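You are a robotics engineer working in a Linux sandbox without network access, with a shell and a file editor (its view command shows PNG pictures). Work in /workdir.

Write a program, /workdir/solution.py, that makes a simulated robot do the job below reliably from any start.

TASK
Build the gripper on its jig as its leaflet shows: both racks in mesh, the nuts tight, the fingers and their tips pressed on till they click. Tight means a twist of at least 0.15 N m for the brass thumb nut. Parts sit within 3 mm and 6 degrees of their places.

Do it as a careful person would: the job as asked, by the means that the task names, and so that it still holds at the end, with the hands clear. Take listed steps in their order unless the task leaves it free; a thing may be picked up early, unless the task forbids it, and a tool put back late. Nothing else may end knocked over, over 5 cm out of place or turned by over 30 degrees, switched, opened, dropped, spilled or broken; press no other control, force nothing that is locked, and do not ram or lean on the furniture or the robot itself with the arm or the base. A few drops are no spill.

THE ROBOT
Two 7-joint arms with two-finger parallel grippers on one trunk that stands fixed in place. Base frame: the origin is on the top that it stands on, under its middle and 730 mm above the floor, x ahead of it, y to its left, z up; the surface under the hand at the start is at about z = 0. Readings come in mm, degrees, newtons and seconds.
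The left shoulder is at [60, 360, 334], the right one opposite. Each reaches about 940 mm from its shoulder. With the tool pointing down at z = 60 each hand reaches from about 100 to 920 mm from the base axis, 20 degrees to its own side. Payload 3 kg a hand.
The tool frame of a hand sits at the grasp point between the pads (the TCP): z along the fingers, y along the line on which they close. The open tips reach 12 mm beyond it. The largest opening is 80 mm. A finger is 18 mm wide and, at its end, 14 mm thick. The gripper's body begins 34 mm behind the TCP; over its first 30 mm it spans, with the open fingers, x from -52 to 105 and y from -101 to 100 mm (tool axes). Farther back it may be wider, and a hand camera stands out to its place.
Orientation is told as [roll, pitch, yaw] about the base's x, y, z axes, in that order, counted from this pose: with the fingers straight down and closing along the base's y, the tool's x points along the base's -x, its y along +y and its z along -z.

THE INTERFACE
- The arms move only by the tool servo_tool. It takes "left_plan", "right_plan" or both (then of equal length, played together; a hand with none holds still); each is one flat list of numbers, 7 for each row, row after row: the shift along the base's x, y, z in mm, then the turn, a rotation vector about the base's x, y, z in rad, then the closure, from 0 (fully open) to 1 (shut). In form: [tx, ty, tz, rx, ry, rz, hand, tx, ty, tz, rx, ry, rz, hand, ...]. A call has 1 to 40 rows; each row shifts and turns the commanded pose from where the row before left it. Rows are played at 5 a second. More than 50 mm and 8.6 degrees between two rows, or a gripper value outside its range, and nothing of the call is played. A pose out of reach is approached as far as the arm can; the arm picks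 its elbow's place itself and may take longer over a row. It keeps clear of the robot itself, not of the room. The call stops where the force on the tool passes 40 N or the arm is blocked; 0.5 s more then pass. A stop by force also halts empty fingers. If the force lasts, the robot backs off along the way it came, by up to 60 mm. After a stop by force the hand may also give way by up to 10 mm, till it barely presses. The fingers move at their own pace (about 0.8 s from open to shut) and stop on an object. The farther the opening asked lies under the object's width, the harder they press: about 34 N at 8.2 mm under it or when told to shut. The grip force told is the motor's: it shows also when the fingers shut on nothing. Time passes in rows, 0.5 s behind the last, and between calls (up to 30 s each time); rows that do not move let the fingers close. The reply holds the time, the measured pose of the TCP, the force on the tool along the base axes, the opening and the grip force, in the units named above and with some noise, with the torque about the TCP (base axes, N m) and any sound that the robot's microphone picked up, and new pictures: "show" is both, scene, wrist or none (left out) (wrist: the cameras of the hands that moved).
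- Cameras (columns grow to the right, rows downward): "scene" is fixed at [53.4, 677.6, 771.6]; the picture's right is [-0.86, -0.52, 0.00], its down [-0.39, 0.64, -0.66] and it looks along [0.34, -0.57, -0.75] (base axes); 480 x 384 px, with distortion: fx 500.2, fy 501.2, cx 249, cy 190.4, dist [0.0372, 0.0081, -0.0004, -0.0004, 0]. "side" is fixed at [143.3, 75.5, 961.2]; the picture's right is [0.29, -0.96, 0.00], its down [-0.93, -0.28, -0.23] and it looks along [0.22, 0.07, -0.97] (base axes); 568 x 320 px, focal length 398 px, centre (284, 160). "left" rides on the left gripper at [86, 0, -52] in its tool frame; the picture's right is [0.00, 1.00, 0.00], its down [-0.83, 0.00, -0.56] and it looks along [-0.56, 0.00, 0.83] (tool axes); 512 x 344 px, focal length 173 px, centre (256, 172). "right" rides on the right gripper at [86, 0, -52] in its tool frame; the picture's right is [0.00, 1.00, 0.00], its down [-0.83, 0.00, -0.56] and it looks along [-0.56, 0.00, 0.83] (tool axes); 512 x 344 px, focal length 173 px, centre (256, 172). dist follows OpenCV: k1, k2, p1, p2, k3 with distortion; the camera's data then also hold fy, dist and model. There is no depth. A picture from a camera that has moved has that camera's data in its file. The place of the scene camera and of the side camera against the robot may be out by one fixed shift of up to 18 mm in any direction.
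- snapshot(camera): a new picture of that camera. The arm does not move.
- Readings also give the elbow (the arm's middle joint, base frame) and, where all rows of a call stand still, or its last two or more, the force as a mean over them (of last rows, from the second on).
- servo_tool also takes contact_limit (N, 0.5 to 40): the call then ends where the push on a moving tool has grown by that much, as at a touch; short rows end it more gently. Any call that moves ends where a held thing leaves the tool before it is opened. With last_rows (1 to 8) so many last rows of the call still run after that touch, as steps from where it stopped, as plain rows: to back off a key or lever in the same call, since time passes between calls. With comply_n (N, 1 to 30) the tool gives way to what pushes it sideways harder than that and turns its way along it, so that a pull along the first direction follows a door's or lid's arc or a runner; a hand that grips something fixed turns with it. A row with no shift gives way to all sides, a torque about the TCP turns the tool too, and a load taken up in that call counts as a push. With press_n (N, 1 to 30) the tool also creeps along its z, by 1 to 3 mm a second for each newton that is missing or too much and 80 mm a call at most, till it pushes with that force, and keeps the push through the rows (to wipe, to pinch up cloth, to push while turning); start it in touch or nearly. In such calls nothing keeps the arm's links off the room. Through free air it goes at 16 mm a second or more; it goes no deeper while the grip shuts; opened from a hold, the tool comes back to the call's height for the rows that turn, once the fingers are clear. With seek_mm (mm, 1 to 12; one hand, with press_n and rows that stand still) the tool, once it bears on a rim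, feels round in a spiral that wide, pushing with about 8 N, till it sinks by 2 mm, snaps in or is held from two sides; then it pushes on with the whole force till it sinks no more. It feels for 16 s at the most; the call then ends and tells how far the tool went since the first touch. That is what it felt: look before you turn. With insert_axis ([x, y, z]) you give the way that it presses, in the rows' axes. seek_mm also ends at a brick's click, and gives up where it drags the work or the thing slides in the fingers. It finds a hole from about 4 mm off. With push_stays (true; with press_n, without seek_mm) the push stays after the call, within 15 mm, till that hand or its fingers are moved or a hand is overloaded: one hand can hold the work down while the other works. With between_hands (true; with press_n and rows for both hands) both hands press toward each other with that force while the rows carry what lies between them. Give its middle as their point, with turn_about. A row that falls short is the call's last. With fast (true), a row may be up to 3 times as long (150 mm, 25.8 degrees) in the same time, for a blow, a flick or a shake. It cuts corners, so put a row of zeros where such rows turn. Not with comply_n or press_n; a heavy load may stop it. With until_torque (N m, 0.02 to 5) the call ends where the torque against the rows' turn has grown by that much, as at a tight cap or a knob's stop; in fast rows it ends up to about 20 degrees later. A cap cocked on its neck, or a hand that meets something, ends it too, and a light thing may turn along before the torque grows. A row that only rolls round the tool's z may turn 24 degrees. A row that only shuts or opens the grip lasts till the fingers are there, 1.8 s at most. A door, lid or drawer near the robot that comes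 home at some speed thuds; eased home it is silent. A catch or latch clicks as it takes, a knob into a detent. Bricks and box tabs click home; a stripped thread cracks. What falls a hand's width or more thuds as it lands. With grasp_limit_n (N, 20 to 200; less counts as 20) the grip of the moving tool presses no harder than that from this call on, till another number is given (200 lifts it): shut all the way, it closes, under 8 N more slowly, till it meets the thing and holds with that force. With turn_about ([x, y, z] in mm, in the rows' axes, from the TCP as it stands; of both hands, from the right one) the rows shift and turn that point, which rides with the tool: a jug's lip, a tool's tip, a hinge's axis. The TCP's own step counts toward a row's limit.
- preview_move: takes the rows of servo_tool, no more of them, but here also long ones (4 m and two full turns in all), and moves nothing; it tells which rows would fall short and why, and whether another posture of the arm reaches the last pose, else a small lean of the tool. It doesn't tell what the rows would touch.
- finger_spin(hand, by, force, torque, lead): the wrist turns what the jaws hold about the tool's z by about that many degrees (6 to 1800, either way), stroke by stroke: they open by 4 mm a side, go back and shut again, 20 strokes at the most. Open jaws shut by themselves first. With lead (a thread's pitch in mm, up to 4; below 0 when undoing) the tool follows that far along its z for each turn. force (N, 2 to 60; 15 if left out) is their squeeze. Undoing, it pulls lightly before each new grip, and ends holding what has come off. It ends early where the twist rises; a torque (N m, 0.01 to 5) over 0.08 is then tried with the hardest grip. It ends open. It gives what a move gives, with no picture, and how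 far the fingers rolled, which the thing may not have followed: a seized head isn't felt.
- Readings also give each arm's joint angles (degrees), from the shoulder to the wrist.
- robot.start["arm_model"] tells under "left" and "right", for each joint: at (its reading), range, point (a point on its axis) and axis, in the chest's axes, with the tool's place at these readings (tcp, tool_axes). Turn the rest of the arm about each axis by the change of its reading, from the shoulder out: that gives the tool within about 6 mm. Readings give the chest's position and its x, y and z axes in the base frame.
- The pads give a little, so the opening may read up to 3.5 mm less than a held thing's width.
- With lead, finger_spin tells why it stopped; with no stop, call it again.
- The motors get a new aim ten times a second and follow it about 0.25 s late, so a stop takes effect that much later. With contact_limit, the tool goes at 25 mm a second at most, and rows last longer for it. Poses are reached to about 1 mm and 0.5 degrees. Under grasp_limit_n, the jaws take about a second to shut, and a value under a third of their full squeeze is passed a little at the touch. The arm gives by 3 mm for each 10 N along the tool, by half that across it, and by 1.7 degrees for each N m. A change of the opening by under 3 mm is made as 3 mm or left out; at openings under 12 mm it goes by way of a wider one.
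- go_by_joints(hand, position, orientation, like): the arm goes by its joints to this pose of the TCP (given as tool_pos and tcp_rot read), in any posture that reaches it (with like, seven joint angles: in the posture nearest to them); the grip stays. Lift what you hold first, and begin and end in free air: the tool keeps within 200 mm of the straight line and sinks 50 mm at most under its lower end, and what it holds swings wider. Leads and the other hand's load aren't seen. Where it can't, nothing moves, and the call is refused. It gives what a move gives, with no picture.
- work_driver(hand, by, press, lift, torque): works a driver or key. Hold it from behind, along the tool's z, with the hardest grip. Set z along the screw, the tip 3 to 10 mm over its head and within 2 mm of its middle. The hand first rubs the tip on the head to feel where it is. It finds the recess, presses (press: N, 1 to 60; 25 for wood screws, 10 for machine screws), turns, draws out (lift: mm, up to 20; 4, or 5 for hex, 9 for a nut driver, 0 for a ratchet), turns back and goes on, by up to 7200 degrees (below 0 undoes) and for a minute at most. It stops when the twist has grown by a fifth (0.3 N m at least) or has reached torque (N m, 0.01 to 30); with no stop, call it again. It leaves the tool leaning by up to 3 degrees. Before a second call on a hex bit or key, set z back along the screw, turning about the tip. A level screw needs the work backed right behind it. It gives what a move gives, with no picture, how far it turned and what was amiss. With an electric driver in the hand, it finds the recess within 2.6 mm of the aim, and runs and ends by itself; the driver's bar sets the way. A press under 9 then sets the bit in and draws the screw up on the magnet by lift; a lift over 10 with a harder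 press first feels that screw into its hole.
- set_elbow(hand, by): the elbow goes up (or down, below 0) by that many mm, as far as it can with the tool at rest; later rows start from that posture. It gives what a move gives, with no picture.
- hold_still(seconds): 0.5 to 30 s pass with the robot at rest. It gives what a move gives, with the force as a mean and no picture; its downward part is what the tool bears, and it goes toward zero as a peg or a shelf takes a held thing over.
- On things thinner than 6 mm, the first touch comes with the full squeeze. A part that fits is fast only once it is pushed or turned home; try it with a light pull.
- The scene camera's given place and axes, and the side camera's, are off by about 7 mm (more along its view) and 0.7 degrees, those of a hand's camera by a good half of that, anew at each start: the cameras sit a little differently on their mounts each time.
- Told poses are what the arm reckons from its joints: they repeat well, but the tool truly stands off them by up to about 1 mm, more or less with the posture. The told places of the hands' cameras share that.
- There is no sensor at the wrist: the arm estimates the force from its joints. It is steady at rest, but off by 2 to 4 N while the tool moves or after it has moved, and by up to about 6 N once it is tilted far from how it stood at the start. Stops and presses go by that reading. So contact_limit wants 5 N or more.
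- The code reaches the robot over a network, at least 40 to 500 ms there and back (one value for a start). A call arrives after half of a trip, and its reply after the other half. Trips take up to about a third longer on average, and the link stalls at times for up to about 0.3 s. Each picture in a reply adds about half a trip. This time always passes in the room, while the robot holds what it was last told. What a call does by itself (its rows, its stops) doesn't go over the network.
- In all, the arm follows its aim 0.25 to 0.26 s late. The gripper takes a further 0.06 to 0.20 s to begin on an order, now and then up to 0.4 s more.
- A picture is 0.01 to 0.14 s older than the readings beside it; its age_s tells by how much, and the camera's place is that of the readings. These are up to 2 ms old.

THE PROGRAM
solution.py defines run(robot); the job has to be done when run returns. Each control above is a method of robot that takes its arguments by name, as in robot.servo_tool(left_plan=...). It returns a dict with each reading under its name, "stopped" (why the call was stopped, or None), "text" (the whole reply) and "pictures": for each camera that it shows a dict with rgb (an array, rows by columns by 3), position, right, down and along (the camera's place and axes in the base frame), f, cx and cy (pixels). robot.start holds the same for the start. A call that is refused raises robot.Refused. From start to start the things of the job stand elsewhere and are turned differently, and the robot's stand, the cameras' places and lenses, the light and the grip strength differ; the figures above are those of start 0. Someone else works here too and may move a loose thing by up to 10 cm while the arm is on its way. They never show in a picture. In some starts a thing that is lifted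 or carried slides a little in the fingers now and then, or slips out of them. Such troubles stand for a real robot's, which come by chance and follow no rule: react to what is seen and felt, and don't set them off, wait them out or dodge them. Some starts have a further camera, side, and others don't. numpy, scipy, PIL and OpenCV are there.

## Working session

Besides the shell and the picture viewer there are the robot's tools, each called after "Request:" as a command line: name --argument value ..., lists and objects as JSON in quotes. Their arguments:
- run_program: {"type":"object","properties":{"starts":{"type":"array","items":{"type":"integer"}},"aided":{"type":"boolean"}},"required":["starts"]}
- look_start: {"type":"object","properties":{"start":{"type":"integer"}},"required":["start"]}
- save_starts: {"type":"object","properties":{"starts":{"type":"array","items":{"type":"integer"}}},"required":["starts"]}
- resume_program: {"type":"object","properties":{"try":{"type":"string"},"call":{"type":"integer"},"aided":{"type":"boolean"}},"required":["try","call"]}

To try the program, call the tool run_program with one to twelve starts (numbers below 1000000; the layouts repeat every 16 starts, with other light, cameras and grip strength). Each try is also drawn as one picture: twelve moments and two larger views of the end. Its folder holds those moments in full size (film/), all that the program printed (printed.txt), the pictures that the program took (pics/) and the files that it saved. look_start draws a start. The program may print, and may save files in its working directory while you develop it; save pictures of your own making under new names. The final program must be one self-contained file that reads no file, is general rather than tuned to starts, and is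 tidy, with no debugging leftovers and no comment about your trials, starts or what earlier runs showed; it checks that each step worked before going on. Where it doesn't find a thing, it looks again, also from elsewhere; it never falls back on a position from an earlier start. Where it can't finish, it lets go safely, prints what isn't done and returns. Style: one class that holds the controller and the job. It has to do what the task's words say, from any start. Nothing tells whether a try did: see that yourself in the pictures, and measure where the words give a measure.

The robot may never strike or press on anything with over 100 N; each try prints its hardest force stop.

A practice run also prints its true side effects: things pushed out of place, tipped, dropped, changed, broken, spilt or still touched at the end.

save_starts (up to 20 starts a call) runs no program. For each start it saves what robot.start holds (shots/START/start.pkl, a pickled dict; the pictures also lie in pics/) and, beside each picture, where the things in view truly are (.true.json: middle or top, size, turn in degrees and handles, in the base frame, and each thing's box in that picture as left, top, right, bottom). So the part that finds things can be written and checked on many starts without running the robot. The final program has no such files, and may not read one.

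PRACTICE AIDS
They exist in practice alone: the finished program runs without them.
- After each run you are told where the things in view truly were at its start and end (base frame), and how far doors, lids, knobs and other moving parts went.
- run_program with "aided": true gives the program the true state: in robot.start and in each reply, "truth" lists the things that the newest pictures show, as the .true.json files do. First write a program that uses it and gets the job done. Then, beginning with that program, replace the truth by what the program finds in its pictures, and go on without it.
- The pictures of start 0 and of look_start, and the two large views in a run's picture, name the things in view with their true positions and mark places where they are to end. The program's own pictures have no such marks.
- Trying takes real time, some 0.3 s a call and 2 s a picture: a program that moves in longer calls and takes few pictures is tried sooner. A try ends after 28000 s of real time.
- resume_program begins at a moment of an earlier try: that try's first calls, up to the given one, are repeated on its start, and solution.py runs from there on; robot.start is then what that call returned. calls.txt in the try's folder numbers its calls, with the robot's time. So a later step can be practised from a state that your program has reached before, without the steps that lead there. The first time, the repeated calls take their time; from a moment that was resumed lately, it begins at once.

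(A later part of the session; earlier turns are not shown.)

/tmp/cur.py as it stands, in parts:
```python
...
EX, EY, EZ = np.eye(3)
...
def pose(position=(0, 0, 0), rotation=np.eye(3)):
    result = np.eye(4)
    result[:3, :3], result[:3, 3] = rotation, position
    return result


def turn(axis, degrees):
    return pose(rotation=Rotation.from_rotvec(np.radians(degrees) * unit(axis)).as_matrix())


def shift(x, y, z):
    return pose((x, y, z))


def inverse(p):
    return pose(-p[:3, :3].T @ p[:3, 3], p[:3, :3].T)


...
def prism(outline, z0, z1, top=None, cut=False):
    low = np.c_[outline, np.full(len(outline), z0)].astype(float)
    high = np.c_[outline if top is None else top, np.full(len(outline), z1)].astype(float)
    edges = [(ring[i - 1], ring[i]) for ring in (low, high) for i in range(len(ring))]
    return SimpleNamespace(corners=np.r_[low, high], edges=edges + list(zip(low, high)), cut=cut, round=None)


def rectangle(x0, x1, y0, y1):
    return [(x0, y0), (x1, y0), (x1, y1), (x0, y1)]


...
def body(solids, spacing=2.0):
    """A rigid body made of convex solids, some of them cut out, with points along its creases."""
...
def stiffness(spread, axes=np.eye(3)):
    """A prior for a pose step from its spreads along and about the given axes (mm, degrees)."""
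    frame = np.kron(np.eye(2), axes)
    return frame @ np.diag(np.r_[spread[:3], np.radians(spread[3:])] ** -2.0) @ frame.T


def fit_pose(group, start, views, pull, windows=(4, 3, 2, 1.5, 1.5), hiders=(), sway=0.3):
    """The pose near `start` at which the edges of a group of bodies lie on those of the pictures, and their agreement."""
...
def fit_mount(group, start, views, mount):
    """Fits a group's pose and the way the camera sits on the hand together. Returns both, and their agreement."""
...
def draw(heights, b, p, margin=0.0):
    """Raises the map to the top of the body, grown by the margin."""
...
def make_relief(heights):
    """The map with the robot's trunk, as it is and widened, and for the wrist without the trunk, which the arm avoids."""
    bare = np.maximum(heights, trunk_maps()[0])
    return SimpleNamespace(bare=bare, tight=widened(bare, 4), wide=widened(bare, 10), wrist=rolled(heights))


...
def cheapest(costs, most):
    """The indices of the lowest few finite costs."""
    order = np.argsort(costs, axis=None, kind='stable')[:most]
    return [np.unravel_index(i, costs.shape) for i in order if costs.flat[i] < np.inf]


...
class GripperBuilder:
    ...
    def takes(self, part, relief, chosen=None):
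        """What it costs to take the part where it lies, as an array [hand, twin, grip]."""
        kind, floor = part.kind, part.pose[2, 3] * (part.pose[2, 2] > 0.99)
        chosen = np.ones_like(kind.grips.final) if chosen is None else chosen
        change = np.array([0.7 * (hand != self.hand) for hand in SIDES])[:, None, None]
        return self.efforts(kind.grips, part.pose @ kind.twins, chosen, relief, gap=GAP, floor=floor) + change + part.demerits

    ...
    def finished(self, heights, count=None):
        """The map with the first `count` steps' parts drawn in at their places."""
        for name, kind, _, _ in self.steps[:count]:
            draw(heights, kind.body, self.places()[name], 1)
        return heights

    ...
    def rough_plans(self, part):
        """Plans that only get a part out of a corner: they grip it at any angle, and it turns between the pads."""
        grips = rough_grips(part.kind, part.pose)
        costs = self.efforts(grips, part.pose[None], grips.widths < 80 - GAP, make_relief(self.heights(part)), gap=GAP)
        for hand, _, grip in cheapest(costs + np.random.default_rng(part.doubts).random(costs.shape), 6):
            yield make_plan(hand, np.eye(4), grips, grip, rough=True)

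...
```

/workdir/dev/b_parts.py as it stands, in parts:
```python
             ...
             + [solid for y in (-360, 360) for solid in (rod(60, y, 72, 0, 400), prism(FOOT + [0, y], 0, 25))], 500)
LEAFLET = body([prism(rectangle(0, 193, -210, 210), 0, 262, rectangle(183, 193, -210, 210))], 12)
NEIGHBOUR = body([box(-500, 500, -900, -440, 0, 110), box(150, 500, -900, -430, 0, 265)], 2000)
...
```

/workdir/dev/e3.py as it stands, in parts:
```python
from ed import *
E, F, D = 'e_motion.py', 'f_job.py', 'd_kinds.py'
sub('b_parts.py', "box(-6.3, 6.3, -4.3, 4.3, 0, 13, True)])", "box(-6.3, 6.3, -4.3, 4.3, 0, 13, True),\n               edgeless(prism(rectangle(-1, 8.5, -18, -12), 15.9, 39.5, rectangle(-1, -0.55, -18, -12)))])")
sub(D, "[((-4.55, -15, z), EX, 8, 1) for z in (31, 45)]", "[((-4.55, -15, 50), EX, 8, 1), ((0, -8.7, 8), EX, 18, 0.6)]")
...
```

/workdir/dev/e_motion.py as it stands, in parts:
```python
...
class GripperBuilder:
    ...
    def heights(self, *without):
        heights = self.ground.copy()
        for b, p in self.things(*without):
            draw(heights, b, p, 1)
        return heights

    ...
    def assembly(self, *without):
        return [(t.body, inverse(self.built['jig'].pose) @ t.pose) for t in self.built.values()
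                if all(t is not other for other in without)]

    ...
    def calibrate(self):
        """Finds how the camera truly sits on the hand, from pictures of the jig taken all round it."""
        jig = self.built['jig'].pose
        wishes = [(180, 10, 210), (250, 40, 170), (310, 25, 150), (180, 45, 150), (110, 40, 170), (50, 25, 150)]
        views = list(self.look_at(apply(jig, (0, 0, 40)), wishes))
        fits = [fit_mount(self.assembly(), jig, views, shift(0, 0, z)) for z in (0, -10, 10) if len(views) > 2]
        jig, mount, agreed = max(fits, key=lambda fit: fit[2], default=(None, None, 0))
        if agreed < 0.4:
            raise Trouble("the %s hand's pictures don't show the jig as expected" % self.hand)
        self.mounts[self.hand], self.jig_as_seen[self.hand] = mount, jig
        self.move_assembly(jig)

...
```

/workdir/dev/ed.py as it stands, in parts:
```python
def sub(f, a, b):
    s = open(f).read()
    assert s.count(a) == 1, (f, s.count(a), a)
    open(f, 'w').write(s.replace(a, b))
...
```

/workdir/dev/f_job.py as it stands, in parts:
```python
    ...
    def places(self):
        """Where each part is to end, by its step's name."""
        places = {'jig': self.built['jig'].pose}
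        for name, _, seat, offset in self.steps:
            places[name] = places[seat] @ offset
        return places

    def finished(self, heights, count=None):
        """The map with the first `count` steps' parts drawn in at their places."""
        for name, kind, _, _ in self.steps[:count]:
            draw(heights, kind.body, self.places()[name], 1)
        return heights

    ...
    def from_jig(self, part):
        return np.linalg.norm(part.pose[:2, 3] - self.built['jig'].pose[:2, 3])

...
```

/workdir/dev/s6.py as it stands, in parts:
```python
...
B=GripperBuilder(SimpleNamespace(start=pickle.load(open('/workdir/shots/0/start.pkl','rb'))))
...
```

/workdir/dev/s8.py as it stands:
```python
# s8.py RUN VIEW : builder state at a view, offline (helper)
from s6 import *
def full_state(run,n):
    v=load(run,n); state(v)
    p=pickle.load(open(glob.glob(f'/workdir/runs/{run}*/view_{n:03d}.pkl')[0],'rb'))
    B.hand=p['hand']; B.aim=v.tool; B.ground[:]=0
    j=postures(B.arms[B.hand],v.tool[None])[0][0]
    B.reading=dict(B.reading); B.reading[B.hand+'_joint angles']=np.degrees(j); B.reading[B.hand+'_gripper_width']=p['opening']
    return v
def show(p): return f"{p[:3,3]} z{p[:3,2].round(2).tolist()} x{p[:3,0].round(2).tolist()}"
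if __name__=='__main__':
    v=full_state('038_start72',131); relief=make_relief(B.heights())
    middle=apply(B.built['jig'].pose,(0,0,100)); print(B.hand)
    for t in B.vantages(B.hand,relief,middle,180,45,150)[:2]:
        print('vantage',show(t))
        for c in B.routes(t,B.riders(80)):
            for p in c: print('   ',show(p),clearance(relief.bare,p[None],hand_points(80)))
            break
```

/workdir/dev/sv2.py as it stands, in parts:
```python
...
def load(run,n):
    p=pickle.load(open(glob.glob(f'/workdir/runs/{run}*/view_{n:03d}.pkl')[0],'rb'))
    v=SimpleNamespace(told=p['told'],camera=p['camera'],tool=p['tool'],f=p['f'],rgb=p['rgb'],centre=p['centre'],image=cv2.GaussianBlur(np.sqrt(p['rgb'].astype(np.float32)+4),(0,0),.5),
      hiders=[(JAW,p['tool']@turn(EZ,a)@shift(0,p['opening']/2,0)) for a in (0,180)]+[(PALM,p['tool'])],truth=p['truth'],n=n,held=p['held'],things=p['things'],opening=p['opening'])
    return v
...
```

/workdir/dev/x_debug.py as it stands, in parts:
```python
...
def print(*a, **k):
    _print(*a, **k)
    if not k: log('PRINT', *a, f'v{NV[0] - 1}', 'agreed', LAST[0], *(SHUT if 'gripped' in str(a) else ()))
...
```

View /workdir/v/a.png

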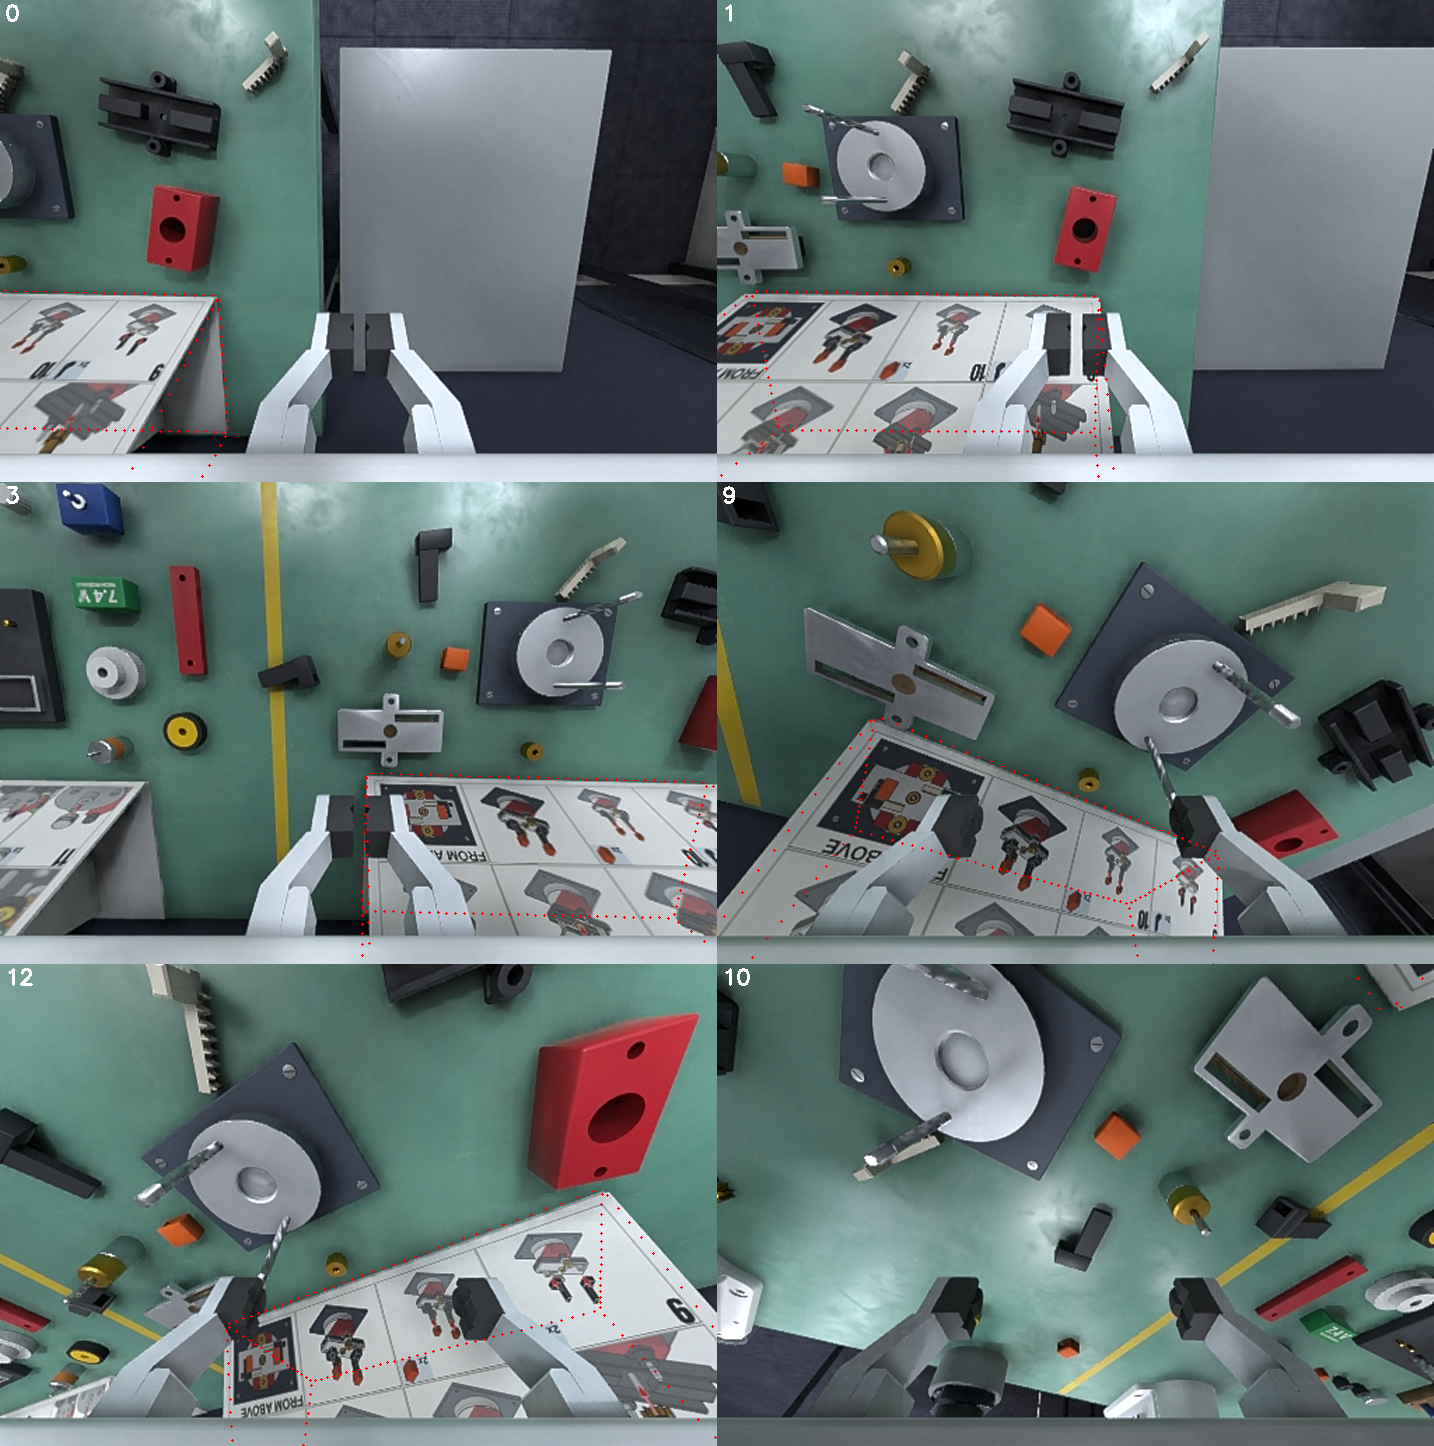

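```bash
cd /workdir/dev; cat > k11.py <<'E'
from s8 import *
S=[]
for run,c,yaw in (('042_start88',(638,139),-1),('042_start86',(643,144),0),('042_start89',(644,300),-2),('042_start94',(646,125),0),('041_start83',(646,125),0)):
    V=[load(run,n) for n in range(16)]; a=[v for v in V if not np.allclose(v.camera,v.told)][0]; mount=inverse(a.told)@a.camera
    for v in V: v.camera=v.told@mount
    S.append((V[:14],shift(*c,0)@turn(EZ,yaw)@shift(-96.5,0,0)))
for xt in range(100,190,7):
    L=body([prism(rectangle(0,193,-210,210),0,262,rectangle(xt,xt+3,-210,210))],6)
    R=[]
    for V,p in S:
        q,a=fit_pose(L.alone,p,V,stiffness([2,2,1,.2,.2,.5]),(3,2,1.5),sway=.5); R.append(round(float(a),2))
    print(xt,R)
E
python k11.py
```

```text
100 [0.78, 0.75, 0.8, 0.75, 0.76]
107 [0.8, 0.76, 0.82, 0.76, 0.78]
114 [0.81, 0.78, 0.83, 0.77, 0.8]
121 [0.83, 0.79, 0.83, 0.79, 0.81]
128 [0.84, 0.83, 0.84, 0.81, 0.83]
135 [0.85, 0.87, 0.82, 0.85, 0.87]
142 [0.9, 0.89, 0.9, 0.86, 0.89]
149 [0.91, 0.91, 0.86, 0.84, 0.86]
156 [0.89, 0.9, 0.85, 0.79, 0.8]
163 [0.83, 0.8, 0.85, 0.79, 0.82]
170 [0.83, 0.77, 0.83, 0.78, 0.81]
177 [0.81, 0.79, 0.85, 0.78, 0.8]
184 [0.82, 0.79, 0.84, 0.8, 0.8]
```

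```bash
cd /workdir/dev; cat ed.py; grep -n -E "DONE cover" -A32 ../runs/042_start88/log.txt | cut -c1-200; sed -n 1,12p ../runs/042_start88/log.txt | cut -c1-200
```

```text
def sub(f, a, b):
    s = open(f).read()
    assert s.count(a) == 1, (f, s.count(a), a)
    open(f, 'w').write(s.replace(a, b))
def method(f, name, new):
    import re
    s = open(f).read()
    m = re.search(r'^    def %s\(.*?(?=^    def |^    # ---|^def |\Z)' % name, s, re.S | re.M)
    assert m, name
    open(f, 'w').write(s[:m.start()] + (new.strip('\n') + '\n\n' if new else '') + s[m.end():])
def func(f, name, new):
    import re
    s = open(f).read()
    m = re.search(r'^def %s\(.*?(?=^\S|\Z)' % name, s, re.S | re.M)
    assert m, name
    open(f, 'w').write(s[:m.start()] + (new.strip('\n') + '\n\n\n' if new else '') + s[m.end():])
374:DONE cover #718 t=827.5 cpu=167
375-  refit nut v94 [ 0.5  0.4 -0.2 -0.   0.   0. ] 0.95 est-true [0.6 0.5 0.3] yaw 15.0/136.0 tilt 0.0/0
376-  take True 1  lean 0.0 w 19.2 spot [] #735
377-  held v96 [-0.5 -0.6 -0.6  0.1 -0.  -0.1] 0.84 0.19 est-true [ 0.2 -0.6  0.3] yaw -75.7/45.0 tilt 0.4/0
378-  assembly [ 0.  -0.3  0.8 -0.2 -0.  -0.2] 0.65
379-    sink (14.5, 3) False at [-0.1 -0.4 13.8 -0.5  0.1 -0.4]
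380-  held v97 [-0.  -0.1 -0.   0.1  0.  -0.1] 0.82 0.3 est-true [ 0.9 -0.4  0.9] yaw -75.6/45.0 tilt 0.3/0
381-  assembly [ 0.1 -0.2  0.9 -0.1 -0.  -0.1] 0.65
382-    sink (6.5, 1.2) False at [ 0.7 -0.   6.9 -0.1  0.2  0.1]
383-    sink (3, 2.5) True at [ 0.7 -0.   6.9 -0.   0.2  0.1]
384-   #761 0.15 z 103.2 F [1.9, 2.3, 2.1] w 18.9 | stopped in row 3: the torque grew by the amount asked
385-   #767 0.15 z 102.1 F [3.3, 5.4, -0.1] w 19.2 | 
386-   #775 0.15 z 102.2 F [2.6, 2.7, -0.8] w 18.9 | 
387-   #783 0.15 z 102.8 F [2.5, 1.2, 0.2] w 18.9 | stopped in row 3: the torque grew by the amount asked
388-   #792 0.15 z 102.6 F [3.9, 2.8, 1.0] w 19.2 | stopped in row 5: the torque grew by the amount asked
389-   #801 0.15 z 102.0 F [5.8, 2.4, -0.3] w 18.9 | 
390-   #809 0.15 z 102.9 F [2.7, -0.2, 0.2] w 18.9 | stopped in row 3: the torque grew by the amount asked
391-   #818 0.15 z 101.9 F [5.1, 5.5, 1.5] w 19.2 | 
392-   #825 0.15 z 102.7 F [-0.6, 2.0, 0.8] w 18.9 | stopped in row 3: the torque grew by the amount asked
393-   #834 0.15 z 102.3 F [0.2, -0.7, 0.1] w 18.9 | stopped in row 2: the torque grew by the amount asked
394-   #844 0.15 z 102.1 F [-0.7, -5.5, 8.6] w 19.5 | stopped in row 2: the torque grew by the amount asked
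395-   #853 0.15 z 103.0 F [0.7, 1.2, -0.2] w 19.2 | stopped in row 2: the torque grew by the amount asked
396-  tighten None #856
397-  assembly [-0.5 -0.4  1.   0.2 -0.4  0.1] 0.59
398-  confirm True v98 [ 0.9  0.9  0.  -0.   0.  -0. ] 0.92 est-true [0.1 0.4 0. ] yaw 90.0/13.0 tilt 0.6/0
399-DONE first nut #858 t=1048.2 cpu=171
400-  lose nut [505. 120.   0.] from jig [108.  -5.]
401-PRINT Trying again: no way to take a nut. v98 agreed 0.92
402-  rest nut [506. 120.   0.] [-0.  0.  1.] est-true [0.6 0.3 0.1] yaw 18.0/-95.0 tilt 0.0/0 v106
403-find_again missing [] v106 #885
404-  lose nut [506. 120.   0.] from jig [109.  -5.]
405-PRINT Trying again: the nut can't be taken as it seems to lie. v106 agreed 0.58
406-  rest nut [505. 120.   0.] [-0.  0.  1.] est-true [0.4 0.2 0.1] yaw 15.0/-95.0 tilt 0.0/0 v114
calibrate left [-1.1  2.3 -1.2  0.3  0.3 -0.2] jig [396.8 125.2  -0.3   0.1   0.1  -0. ]
survey missing [] #44
    shade 0.00033052369038283406
    shade 4.231405086293221e-05
    shade 0.0
    shade 0.0
  study tip v18 est-true [-0.2  0.7  0.1] yaw 126.7/172.0 tilt 90.0/90
  refit tip v20 [ 0.2 -0.8  0.2 -0.  -0.   0.1] 0.85 est-true [ 0.  -0.1  0.4] yaw 37.5/172.0 tilt 90.0/90
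  take True 0  lean 15.0 w 20.7 spot [array([253., -72.])] #77
  set_down [254. -83.  48.] #84
  refit motor v22 [ 0.4 -0.2  0.5 -0.   0.  -0. ] 0.83 est-true [0.4 0.1 0.1] yaw -0.0/19.0 tilt 0.0/0
  take True 0  lean 7.0 w 24.0 spot [] #103
```

```bash
cd /workdir/dev; python - <<'E'
from ed import *
sub('b_parts.py',"0, 262, rectangle(183, 193, -210, 210))], 12)","0, 262, rectangle(140, 150, -210, 210))], 12)")
sub('e_motion.py',"""        fits = [fit_mount(self.assembly(), jig, views, shift(0, 0, z)) for z in (0, -10, 10) if len(views) > 2]
""","""        guesses = product(range(-8, 9, 4), range(-8, 9, 4), (-9, 0, 9)) if len(views) > 2 else ()
        fits = [fit_mount(self.assembly(), jig, views, shift(*guess)) for guess in guesses]
""")
E
cat > k12.py <<'E'
from s8 import *
v=full_state('042_start88',98); B.fixtures=[(LEAFLET,shift(637.9,137.6,0)@turn(EZ,-.7)@shift(-94,0,0))]
for t in B.loose: print(t.kind.name,t.pose[:3,3])
nut=[t for t in B.loose if t.kind.name=='nut' and t.pose[0,3]>480][0]; nut.demerits=np.zeros((2,1,len(nut.kind.grips.tools)))
for L in (LEAFLET, body([prism(rectangle(0, 193, -210, 210), 0, 262, rectangle(183, 193, -210, 210))], 12)):
  B.fixtures=[(L,B.fixtures[0][1])]
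  for count in (7,8):
    c=B.takes(nut,make_relief(B.finished(B.heights(nut),count)))
    print(count,np.isfinite(c).sum(),c.min(),np.sort(c.ravel())[:8].round(2).tolist())
    for h,t,g in cheapest(c,3): print('   ',h,show(nut.pose@nut.kind.twins[t]@nut.kind.grips.tools[g]))
E
python k12.py
```

```text
nut [505.  119.8   0.1]
finger [279.3   0.4  12.4]
finger [ 424.4 -128.3   12. ]
tip [128.6 -85.3   7.9]
tip [252.5 -72.5   7.5]
7 0 inf [inf, inf, inf, inf, inf, inf, inf, inf]
8 0 inf [inf, inf, inf, inf, inf, inf, inf, inf]
7 0 inf [inf, inf, inf, inf, inf, inf, inf, inf]
8 0 inf [inf, inf, inf, inf, inf, inf, inf, inf]
```

```bash
cd /workdir/dev; ls -d ../runs/*start{8,24,40,56,72,88} 2>/dev/null; ls ../shots | tr '\n' ' '; cat > k13.py <<'E'
from s8 import *
for run in ('038_start72','042_start88'):
    T={}
    for n in range(14):
        for t in load(run,n).truth: T[(t['name'],tuple(t['centre']))]=1
    print(run,[(k[0].split()[-1],k[1][:2]) for k in sorted(T) if k[1][1]>-250])
E
python k13.py; python - <<'E'
import json,glob
for s in (8,24):
    T={}
    for f in glob.glob(f'/workdir/shots/{s}/**/*.true.json',recursive=True):
        d=json.load(open(f)); d=d if isinstance(d,list) else d.get('things',d)
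        for t in d: T[(t['name'],tuple(t.get('centre',t.get('middle',(0,0,0)))))]=1
    print(s,[(k[0].split()[-1],k[1][:2]) for k in sorted(T) if k[1][1]>-250])
E
```

```text
../runs/012_start24
../runs/028_start56
../runs/034_start56
../runs/038_start72
../runs/042_start88
0 1 10 11 12 13 14 15 2 3 4 5 6 7 8 9 038_start72 [('pinion', (197.0, 284.0)), ('nut', (135.0, 44.0)), ('nut', (505.0, 120.0)), ('motor', (393.0, -43.0)), ('finger', (310.0, -4.0)), ('finger', (425.0, -159.0)), ('leaflet', (638.0, 139.0)), ('housing', (461.0, 331.0)), ('guide', (343.0, 311.0)), ('fingertip', (124.0, -95.0)), ('fingertip', (403.0, 24.0)), ('cover', (482.0, -45.0)), ('rack', (298.0, 425.0)), ('rack', (316.0, 151.0))]
042_start88 [('pinion', (197.0, 284.0)), ('nut', (135.0, 44.0)), ('nut', (505.0, 120.0)), ('motor', (393.0, -43.0)), ('finger', (310.0, -4.0)), ('finger', (425.0, -159.0)), ('leaflet', (638.0, 139.0)), ('housing', (461.0, 331.0)), ('guide', (343.0, 311.0)), ('fingertip', (124.0, -95.0)), ('fingertip', (403.0, 24.0)), ('cover', (482.0, -45.0)), ('rack', (298.0, 425.0)), ('rack', (316.0, 151.0))]
8 [('pinion', (197.0, 284.0)), ('nut', (135.0, 44.0)), ('nut', (505.0, 120.0)), ('motor', (393.0, -42.0)), ('finger', (310.0, -4.0)), ('finger', (425.0, -159.0)), ('leaflet', (638.0, 139.0)), ('housing', (461.0, 331.0)), ('guide', (343.0, 311.0)), ('fingertip', (124.0, -95.0)), ('fingertip', (403.0, 24.0)), ('cover', (482.0, -45.0)), ('rack', (298.0, 425.0)), ('rack', (316.0, 151.0))]
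24 []
```

```bash
cd /workdir/dev; for r in 038_start72 034_start56; do echo $r; sed -n 1,16p ../runs/$r/log.txt | grep -v shade | cut -c1-160; grep -E "refit nut" -A1 ../runs/$r/log.txt | cut -c1-140| head; done; cat > k12.py <<'E'
from s8 import *
import cur
for run in ('042_start88','038_start72'):
  v=full_state(run,15); B.fixtures=[(LEAFLET,shift(637.9,137.6,0)@turn(EZ,-.7)@shift(-94,0,0))]
  nut=[t for t in B.loose if t.kind.name=='nut' and t.pose[0,3]>480][0]; nut.demerits=np.zeros((2,1,len(nut.kind.grips.tools)))
  print(run,nut.pose[:3,3],B.built['jig'].pose[:3,3])
  for L in (LEAFLET, body([prism(rectangle(0, 193, -210, 210), 0, 262, rectangle(183, 193, -210, 210))], 12)):
    B.fixtures=[(L,B.fixtures[0][1])]
    relief=make_relief(B.heights(nut))
    c=B.takes(nut,relief)
    print(np.isfinite(c).sum(),c.min(),np.sort(c.ravel())[:8].round(2).tolist())
    for h,t,g in cheapest(c,3): print('   ',h,show(nut.pose@nut.kind.twins[t]@nut.kind.grips.tools[g]))
    nut.doubts=0
    for p in B.rough_plans(nut): print('   rough',p.hand,show(nut.pose@p.grip))
E
python k12.py
```

```text
038_start72
calibrate left [-4.   0.5 -0.6  0.1  0.3 -0.1] jig [397.2 125.4  -0.5  -0.   -0.   -0. ]
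survey missing [] #45
  refit nut v15 [ 0.4  0.1  0.3  0.  -0.   0. ] 0.87 est-true [ 0.2  0.5 -0.1] yaw -3.0/-95.0 tilt 0.0/0
  take True 0  lean 7.0 w 18.6 spot [array([253., -83.])] #61
  set_down [261. -82.  52.] #68
  study tip v20 est-true [0.4 0.3 3.1] yaw -2.1/172.0 tilt 84.7/90
  refit tip v22 [ 0.1 -0.6 -1.2  0.   0.  -0.1] 0.76 est-true [ 0.5 -0.3  1.9] yaw -2.2/172.0 tilt 84.7/90
  take True 0  lean 15.0 w 20.5 spot [array([342., -85.])] #101
  set_down [330. -88.  49.] #108
  refit motor v24 [0.5 0.2 0.5 0.  0.  0. ] 0.75 est-true [ 0.4  0.9 -0.3] yaw 0.0/19.0 tilt 0.0/0
  take True 0  lean 7.0 w 23.9 spot [] #126
  held v26 [ 0.  -0.8  0.1  0.  -0.   0. ] 0.67 0.4 est-true [-0.1  0.5 -0.2] yaw 29.9/79.0 tilt 0.2/0
  refit nut v15 [ 0.4  0.1  0.3  0.  -0.   0. ] 0.87 est-true [ 0.2  0.5 -0.1] yaw -3.0/-95.0 tilt 0.0/0
  take True 0  lean 7.0 w 18.6 spot [array([253., -83.])] #61
--
  refit nut v80 [-0.5  0.4 -0.4 -0.  -0.   0. ] 0.82 est-true [-0.9  0.4 -0.4] yaw 0.0/74.0 tilt 0.0/0
  take True 1  lean 0.0 w 18.6 spot [] #504
--
  refit nut v86 [-0.8 -0.1 -0.3 -0.   0.  -0. ] 0.94 est-true [-0.9  0.5 -0.1] yaw 15.0/136.0 tilt 0.0/0
  take True 1  lean 0.0 w 18.9 spot [] #643
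034_start56
CASE 1
calibrate left [-1.4 -0.6 -1.7  0.2  0.2  0.2] jig [396.4 124.2  -0.7  -0.    0.1   0.1]
survey missing [] #45
  refit motor v15 [-0.3 -0.1 -0.3 -0.  -0.   0. ] 0.72 est-true [-0.5 -1.3 -1.4] yaw 0.0/19.0 tilt 0.0/0
  take True 0  lean 0.0 w 24.2 spot [] #61
  held v17 [-0.2  0.8 -0.2 -0.3 -0.   0.2] 0.61 0.34 est-true [-0.8 -0.6 -1.2] yaw -30.3/-100.0 tilt 0.7/1
  assembly [ 0.2 -0.1  0.2 -0.2  0.1  0. ] 0.74
    sink (11, 3) False at [ 2.8  1.  10.4 -0.2 -0.3  0. ]
  held v18 [ 0.3  0.4  0.4  0.1 -0.  -0.1] 0.67 0.45 est-true [-1.5 -0.6 -0.9] yaw -29.9/-100.0 tilt 0.4/0
  assembly [-0.1 -0.3 -0.  -0.1  0.2  0. ] 0.73
    sink (3, 1.2) False at [ 0.4 -0.2  3.6  0.2 -0.  -0. ]
    sink (3, 2.5) False at [ 0.1 -0.2  2.1  0.3 -0.  -0. ]
    sink (-3.5, 1.2) True at [ 0.   0.1 -0.3  0.3 -0.  -0. ]
  assembly [-0.3 -0.1  0.  -0.1  0.1  0.1] 0.73
  confirm True v19 [ 0.3  0.1 -0.  -0.   0.  -0. ] 0.61 est-true [-0.4 -0.6 -1.1] yaw 90.2/-100.0 tilt 0.2/0
DONE motor #81 t=145.0 cpu=19
  refit nut v56 [ 0.4 -0.7  0.  -0.  -0.   0. ] 0.83 est-true [-0.  -1.1 -0.3] yaw 12.0/-95.0 tilt 0.0/0
  take True 0  lean 15.0 w 19.2 spot [array([195., -27.])] #355
--
  refit nut v77 [ 0.1  0.1 -0.3 -0.   0.   0. ] 0.81 est-true [ 0.1 -0.7 -0.3] yaw 9.0/136.0 tilt 0.0/0
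  take True 1  lean 0.0 w 19.0 spot [] #466
042_start88 [505.  119.8   0.1] [396.8 125.2  -0.3]
38 0.9602475995513985 [0.96, 0.96, 1.15, 1.15, 1.26, 1.26, 1.28, 1.28]
    0 [503.8 119.5  21. ] z[0.13, 0.03, -0.99] x[-0.96, -0.26, -0.13]
    0 [503.8 119.5  21. ] z[0.13, 0.03, -0.99] x[-0.96, -0.26, -0.13]
    0 [498.6 118.1  20.3] z[0.13, 0.03, -0.99] x[-0.96, -0.26, -0.13]
   rough 1 [502.1 118.7  17.2] z[0.24, 0.09, -0.97] x[-0.91, -0.33, -0.26]
   rough 1 [502.1 120.8  17.2] z[0.24, -0.09, -0.97] x[-0.91, 0.33, -0.26]
   rough 0 [502.1 118.7  17.2] z[0.24, 0.09, -0.97] x[-0.91, -0.33, -0.26]
   rough 0 [502.1 120.8  17.2] z[0.24, -0.09, -0.97] x[-0.91, 0.33, -0.26]
70 0.3958246359545519 [0.4, 0.4, 0.89, 0.89, 0.96, 0.96, 1.04, 1.04]
    0 [502.  119.8  22.2] z[-0.26, -0.0, -0.97] x[-0.97, 0.0, 0.26]
    0 [502.  119.8  22.2] z[-0.26, -0.0, -0.97] x[-0.97, 0.0, 0.26]
    0 [504.4 119.6  16.6] z[0.13, 0.03, -0.99] x[-0.96, -0.26, -0.13]
   rough 1 [502.1 118.7  17.2] z[0.24, 0.09, -0.97] x[-0.91, -0.33, -0.26]
   rough 1 [502.1 120.8  17.2] z[0.24, -0.09, -0.97] x[-0.91, 0.33, -0.26]
   rough 1 [502.3 121.3  17.2] z[0.22, -0.13, -0.97] x[-0.84, 0.48, -0.26]
   rough 0 [502.1 118.7  17.2] z[0.24, 0.09, -0.97] x[-0.91, -0.33, -0.26]
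   rough 0 [502.3 121.3  17.2] z[0.22, -0.13, -0.97] x[-0.84, 0.48, -0.26]
   rough 0 [502.1 120.8  17.2] z[0.24, -0.09, -0.97] x[-0.91, 0.33, -0.26]
038_start72 [504.9 120.4  -0.4] [397.2 125.4  -0.5]
26 1.1634818905871356 [1.16, 1.16, 1.27, 1.27, 1.38, 1.38, 1.49, 1.49]
    0 [498.4 119.   19.8] z[0.13, 0.03, -0.99] x[-0.97, -0.21, -0.13]
    0 [498.4 119.   19.8] z[0.13, 0.03, -0.99] x[-0.97, -0.21, -0.13]
    0 [498.4 119.   15.8] z[0.13, 0.03, -0.99] x[-0.97, -0.21, -0.13]
   rough 1 [502.  119.3  16.7] z[0.24, 0.09, -0.97] x[-0.91, -0.33, -0.26]
   rough 0 [502.  119.3  16.7] z[0.24, 0.09, -0.97] x[-0.91, -0.33, -0.26]
34 0.6148487914588605 [0.61, 0.61, 1.13, 1.13, 1.16, 1.16, 1.27, 1.27]
    0 [507.6 121.7  21.7] z[0.23, 0.12, -0.97] x[-0.86, -0.44, -0.26]
    0 [507.6 121.7  21.7] z[0.23, 0.12, -0.97] x[-0.86, -0.44, -0.26]
    1 [507.6 121.7  21.7] z[0.23, 0.12, -0.97] x[-0.86, -0.44, -0.26]
   rough 1 [502.  119.3  16.7] z[0.24, 0.09, -0.97] x[-0.91, -0.33, -0.26]
   rough 1 [502.2 121.9  16.7] z[0.22, -0.13, -0.97] x[-0.84, 0.48, -0.26]
   rough 0 [502.  119.3  16.7] z[0.24, 0.09, -0.97] x[-0.91, -0.33, -0.26]
   rough 0 [502.2 121.9  16.7] z[0.22, -0.13, -0.97] x[-0.84, 0.48, -0.26]
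```

```bash
cd /workdir/dev; cat > k12.py <<'E'
from s8 import *
import cur
for run in ('042_start88','038_start72'):
  v=full_state(run,14); B.fixtures=[(LEAFLET,shift(637.9,137.6,0)@turn(EZ,-.7)@shift(-94,0,0))]
  nut=[t for t in B.loose if t.kind.name=='nut' and t.pose[0,3]>480][0]; nut.demerits=np.zeros((2,1,len(nut.kind.grips.tools)))
  print(run,nut.pose[:3,3],B.built['jig'].pose[:3,3])
  for L in (LEAFLET, body([prism(rectangle(0, 193, -210, 210), 0, 262, rectangle(183, 193, -210, 210))], 12)):
    B.fixtures=[(L,B.fixtures[0][1])]
    relief=make_relief(B.finished(B.heights(nut),8))
    c=B.takes(nut,relief)
    print(np.isfinite(c).sum(),c.min(),np.sort(c.ravel())[:8].round(2).tolist())
    for h,t,g in cheapest(c,3): print('   ',h,show(nut.pose@nut.kind.twins[t]@nut.kind.grips.tools[g]))
E
python k12.py
```

```text
042_start88 [505.  119.8   0.1] [396.8 125.2  -0.3]
0 inf [inf, inf, inf, inf, inf, inf, inf, inf]
4 1.0958246359545518 [1.1, 1.1, 1.8, 1.8, inf, inf, inf, inf]
    0 [502.  119.8  22.2] z[-0.26, -0.0, -0.97] x[-0.97, 0.0, 0.26]
    0 [502.  119.8  22.2] z[-0.26, -0.0, -0.97] x[-0.97, 0.0, 0.26]
    1 [502.  119.8  22.2] z[-0.26, -0.0, -0.97] x[-0.97, 0.0, 0.26]
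038_start72 [504.9 120.4  -0.4] [397.2 125.4  -0.5]
0 inf [inf, inf, inf, inf, inf, inf, inf, inf]
0 inf [inf, inf, inf, inf, inf, inf, inf, inf]
```

```bash
cd /workdir/dev; python - <<'E'
from ed import *
sub('f_job.py','''        """The map with the first `count` steps' parts drawn in at their places."""''','''        """The map with the first `count` steps' parts drawn in at their places, with room to spare."""''')
sub('f_job.py',"draw(heights, kind.body, self.places()[name], 1)","draw(heights, kind.body, self.places()[name], 7)")
E
cat > k14.py <<'E'
from s8 import *
for d in sorted(sum((glob.glob(f'/workdir/runs/{r}*') for r in sys.argv[1:]),[])):
    run=os.path.basename(d)
    V=[load(run,n) for n in range(18)]
    a=[v for v in V if len(v.things)>10]
    if not a: continue
    v=full_state(run,a[0].n)
    T=[t for u in V for t in u.truth or [] if 'leaflet' in t['name'] and t['centre'][1]>-300][0]
    B.fixtures=[(LEAFLET,shift(*T['centre'][:2],0)@turn(EZ,T['yaw']+90)@shift(-96.5,0,0))]
    out=[]
    for t in B.loose:
        t.demerits=np.zeros((2,1,len(t.kind.grips.tools)))
        count = max(i for i, step in enumerate(B.steps) if step[1] is t.kind)
        now=B.takes(t,make_relief(B.heights(t)))
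        h=B.heights(t)
        for name, kind, _, _ in B.steps[:count]: draw(h, kind.body, B.places()[name], 1)
        old=np.isfinite(B.takes(t,make_relief(h))).sum(); new=np.isfinite(B.takes(t,make_relief(B.finished(B.heights(t),count)))).sum()
        if new<12: out.append(f"{t.kind.name}{t.pose[:2,3].round().tolist()} d{B.from_jig(t):.0f} now {np.isfinite(now).sum()} old {old} new {new}")
    print(run,out,flush=True)
E
python k14.py 041 042
```

```text
041_start79 ['cover[481.0, 6.0] d190 now 18 old 18 new 6', 'nut[511.0, 142.0] d119 now 142 old 0 new 0']
041_start80 ['cover[481.0, 7.0] d188 now 18 old 18 new 6', 'tip[310.0, 160.0] d88 now 52 old 8 new 0']
041_start81 ['cover[481.0, -46.0] d190 now 16 old 16 new 4']
041_start82 ['cover[482.0, -96.0] d190 now 18 old 18 new 6', 'nut[503.0, 89.0] d107 now 76 old 0 new 0', 'tip[296.0, 78.0] d101 now 108 old 14 new 6']
041_start83 ['cover[483.0, -44.0] d190 now 18 old 18 new 6', 'finger[326.0, 91.0] d80 now 8 old 0 new 0']
041_start84 ['rack[440.0, 178.0] d139 now 3 old 0 new 0', 'cover[430.0, -95.0] d190 now 18 old 18 new 6']
042_start85 ['rack[484.0, 165.0] d96 now 12 old 4 new 0', 'cover[482.0, -44.0] d190 now 18 old 18 new 6', 'tip[291.0, 92.0] d111 now 108 old 18 new 10']
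042_start86 ['finger[481.0, 140.0] d86 now 0 old 0 new 0']
042_start87 ['housing[445.0, 392.0] d238 now 6 old 6 new 6', 'cover[432.0, 5.0] d190 now 18 old 18 new 6', 'nut[453.0, 115.0] d121 now 210 old 16 new 0', 'tip[320.0, 316.0] d143 now 82 old 2 new 0']
042_start88 ['cover[482.0, -45.0] d190 now 16 old 16 new 4', 'nut[505.0, 120.0] d108 now 30 old 0 new 0', 'tip[404.0, 36.0] d90 now 34 old 0 new 0']
042_start89 ['guide[130.0, 490.0] d314 now 6 old 6 new 6', 'pinion[510.0, 322.0] d113 now 40 old 0 new 0', 'finger[285.0, 384.0] d126 now 43 old 0 new 0']
042_start91 ['cover[431.0, -95.0] d189 now 18 old 18 new 6', 'tip[316.0, -27.0] d106 now 190 old 20 new 10']
042_start92 ['rack[437.0, 84.0] d92 now 67 old 0 new 0']
042_start93 ['nut[490.0, 184.0] d103 now 264 old 8 new 0']
042_start94 ['cover[481.0, -46.0] d190 now 18 old 18 new 6']
```

```bash
cd /workdir/dev; grep -n -E "refit finger" -A3 ../runs/042_start86/log.txt | cut -c1-150 | head -14; ls ../runs | tr '\n' ' '; ls ../runs/00[1-5]*/ | head -60; cat x_probe.py | head -30
```

```text
3:  refit finger v15 [ 0.2 -0.3  0.7  0.   0.  -0.2] 0.75 est-true [-0.3  0.5 -1.2] yaw -55.5/133.0 tilt 93.3/93
4-  take True 0 ROUGH lean 15.0 w 34.4 spot [] #56
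5-  lose finger [264. -15.  12.] from jig [-133. -140.]
6-  set_down [289. -29.  50.] #63
--
336:  refit finger v103 [ 0.3 -0.6  0.7 -0.   0.  -0.5] 0.9 est-true [-0.8 -0.5 -0.1] yaw -133.6/47.0 tilt 101.9/103
337-  take True 1  lean 34.0 w 17.1 spot [array([222.,  51.])] #876
338-   #877 preview right hand would fall short: row 5 (row 5: the arm would meet the other arm; short by 3.0 mm and 5.0 degrees; 
339-   #878 preview right hand would fall short: row 14 (row 14: the arm would meet the other arm; short by 12.0 mm and 0.0 degree
--
345:  refit finger v105 [-0.8 -0.3 -0.5 -0.  -0.  -0.6] 0.92 est-true [-0.6  0.  -0.5] yaw -120.6/59.0 tilt 0.0/0
346-  take True 1  lean 8.0 w 18.1 spot [] #905
347-  held v107 [-0.3  0.8 -0.4  0.   0.   0. ] 0.71 0.34 est-true [-1.  -0.7 -0.3] yaw -89.4/91.0 tilt 1.9/2
348-  assembly [-0.2 -0.4  0.4  0.1 -0.5  0.4] seat [-0.4 -3.8  0.1 -0.   0.1  0.1] 0.57
002_start1 003_start0 004_start0 005_start0 006_start6 007_start0 008_start0 009_start0 010_start0 011_start16 012_start17 012_start18 012_start19 012_start20 012_start21 012_start22 012_start23 012_start24 013_start25 013_start26 013_start27 013_start29 014_start18 015_start32 015_start34 015_start36 015_start37 016_start37 017_start37 018_start37 019_start37 020_start32 021_start44 021_start46 021_start47 021_start49 022_start50 022_start51 022_start52 022_start53 023_start51 024_start51 024_start52 024_start53 024_start54 025_start51 026_start52 027_start54 028_start55 028_start56 028_start57 028_start58 028_start59 028_start60 029_start57 030_start58 031_start58 032_start58 033_start59 034_start55 034_start56 034_start58 034_start60 035_start58 036_start55 036_start61 036_start62 036_start63 036_start64 036_start65 037_start61 037_start63 037_start66 037_start67 037_start68 037_start69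 037_start70 037_start71 038_start68 038_start72 038_start73 038_start74 038_start75 038_start76 038_start77 038_start78 038_start79 038_start80 039_start0 040_start0 041_start79 041_start80 041_start81 041_start82 041_start83 041_start84 042_start85 042_start86 042_start87 042_start88 042_start89 042_start90 042_start91 042_start92 042_start93 042_start94 043_start90 ../runs/002_start1/:
pics

../runs/003_start0/:
all.pkl
all.png
calls.txt
film
film.png
p0_124.pkl
p0_124.png
p0_22.pkl
p0_22.png
p0_226.pkl
p0_226.png
p0_328.pkl
p0_328.png
p1_124.pkl
p1_124.png
p1_22.pkl
p1_22.png
p1_226.pkl
p1_226.png
p1_328.pkl
p1_328.png
p2_124.pkl
p2_124.png
p2_22.pkl
p2_22.png
p2_226.pkl
p2_226.png
p2_328.pkl
p2_328.png
pics
printed.txt
solution.py

../runs/004_start0/:
calls.txt
film
film.png
finger_-30.pkl
finger_-30.png
finger_-90.pkl
finger_-90.png
finger_30.pkl
finger_30.png
finger_90.pkl
finger_90.png
guide_-30.pkl
guide_-30.png
guide_-90.pkl
guide_-90.png
housing_-30.pkl
housing_-30.png
housing_-90.pkl
housing_-90.png
housing_30.pkl
housing_30.png
housing_90.pkl
def run(robot):
    b=GripperBuilder(robot); h='left'; b.closure[h]=0.75
    cons=np.concatenate([hand_boxes(20),[[[-52,-102,-130],[106,102,-34]],[[-60,-60,-280],[60,60,-100]]]])
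    def to(p): 
        path=line(b.aim[h],p)
        if not b.in_reach(h,path): print('no',b.why[:200]); return False
        s=b.play(h,path,1)
        if s: print('STOP',s)
        return True
    X,Y=440,380
    to(shift(X,Y,330)@DOWN)
    to(shift(X,Y,200)@turn(EZ,90)@DOWN)
    for lean in (52,58,65,72,80,88):
        R=turn(EZ,90)@turn(EY,lean)@DOWN
        z=-box_heights(cons,R).min()
        if not(to(shift(X,Y,120)@R) and to(shift(X,Y,z+6)@R)): continue
        s=b.play(h,line(b.aim[h],shift(X,Y,8)@R,3),contact_limit=6)
        r=b.reading
        print(lean,'cons %.1f'%z,r['left_tool_pos'],r['left_tcp_rot'],r['left_moment'],r['left_joint angles'],s and s[:90])
        if lean in (65,88): robot.snapshot(camera='scene'); robot.snapshot(camera='side')
        to(shift(X,Y,120)@R)
```

```bash
cd /workdir/dev; ls ../runs/043_start90/pics | head -5; cat ../runs/043_start90/pics/$(ls ../runs/043_start90/pics | grep json | grep -v true | head -1); cat > k15.py <<'E'
from s8 import *
import json,re
d='/workdir/runs/043_start90'
c=json.load(open(sorted(f for f in glob.glob(d+'/pics/*scene*.json') if 'true' not in f)[0]))
print(c)
E
python k15.py; cat > k12.py <<'E'
from s8 import *
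import cur
v=full_state('042_start86',14); B.fixtures=[(LEAFLET,shift(641.5,144,0)@turn(EZ,.2)@shift(-94,0,0))]
t=[t for t in B.loose if t.kind.name=='finger' and t.pose[0,3]>470][0]; t.demerits=np.zeros((2,1,len(t.kind.grips.tools))); t.doubts=0
for p in B.rough_plans(t): print('   rough',p.hand,show(t.pose@p.grip),p.width)
E
python k12.py
```

```text
793_left.json
793_left.png
796_scene.json
796_scene.png
798_scene.json
{"position": [624.6, -168.3, 114.6], "right": [-0.1728, -0.985, -0.0044], "down": [-0.5769, 0.0975, 0.8111], "along": [-0.7984, 0.1427, -0.585], "f": 172.7, "cx": 256.0, "cy": 172.0, "age_s": 0.106}{'position': [-112.3, -310.5, 904.0], 'right': [0.646, -0.7633, 0.0], 'down': [-0.5667, -0.4796, -0.67], 'along': [0.5114, 0.4328, -0.7424], 'f': 440.7, 'cx': 249.0, 'cy': 190.4, 'fy': 441.7, 'dist': [0.0372, 0.0081, -0.0004, -0.0004, 0], 'model': 'radial', 'age_s': 0.096}
   rough 0 [478.3 168.1  16. ] z[-0.26, -0.0, -0.97] x[-0.97, -0.0, 0.26] 66.83969030007682
   rough 1 [478.3 168.1  16. ] z[-0.26, -0.0, -0.97] x[-0.97, -0.0, 0.26] 66.83969030007682
   rough 1 [477.4 170.1  16. ] z[-0.25, -0.04, -0.97] x[-0.95, -0.17, 0.26] 69.27717049923132
   rough 1 [474.3 169.5  13.9] z[-0.0, 0.0, -1.0] x[-0.98, -0.17, -0.0] 69.27717049923132
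   rough 0 [477.4 170.1  16. ] z[-0.25, -0.04, -0.97] x[-0.95, -0.17, 0.26] 69.27717049923132
   rough 1 [473.  170.6  13.9] z[-0.0, 0.0, -1.0] x[-0.94, -0.34, -0.0] 69.60969892871066
```

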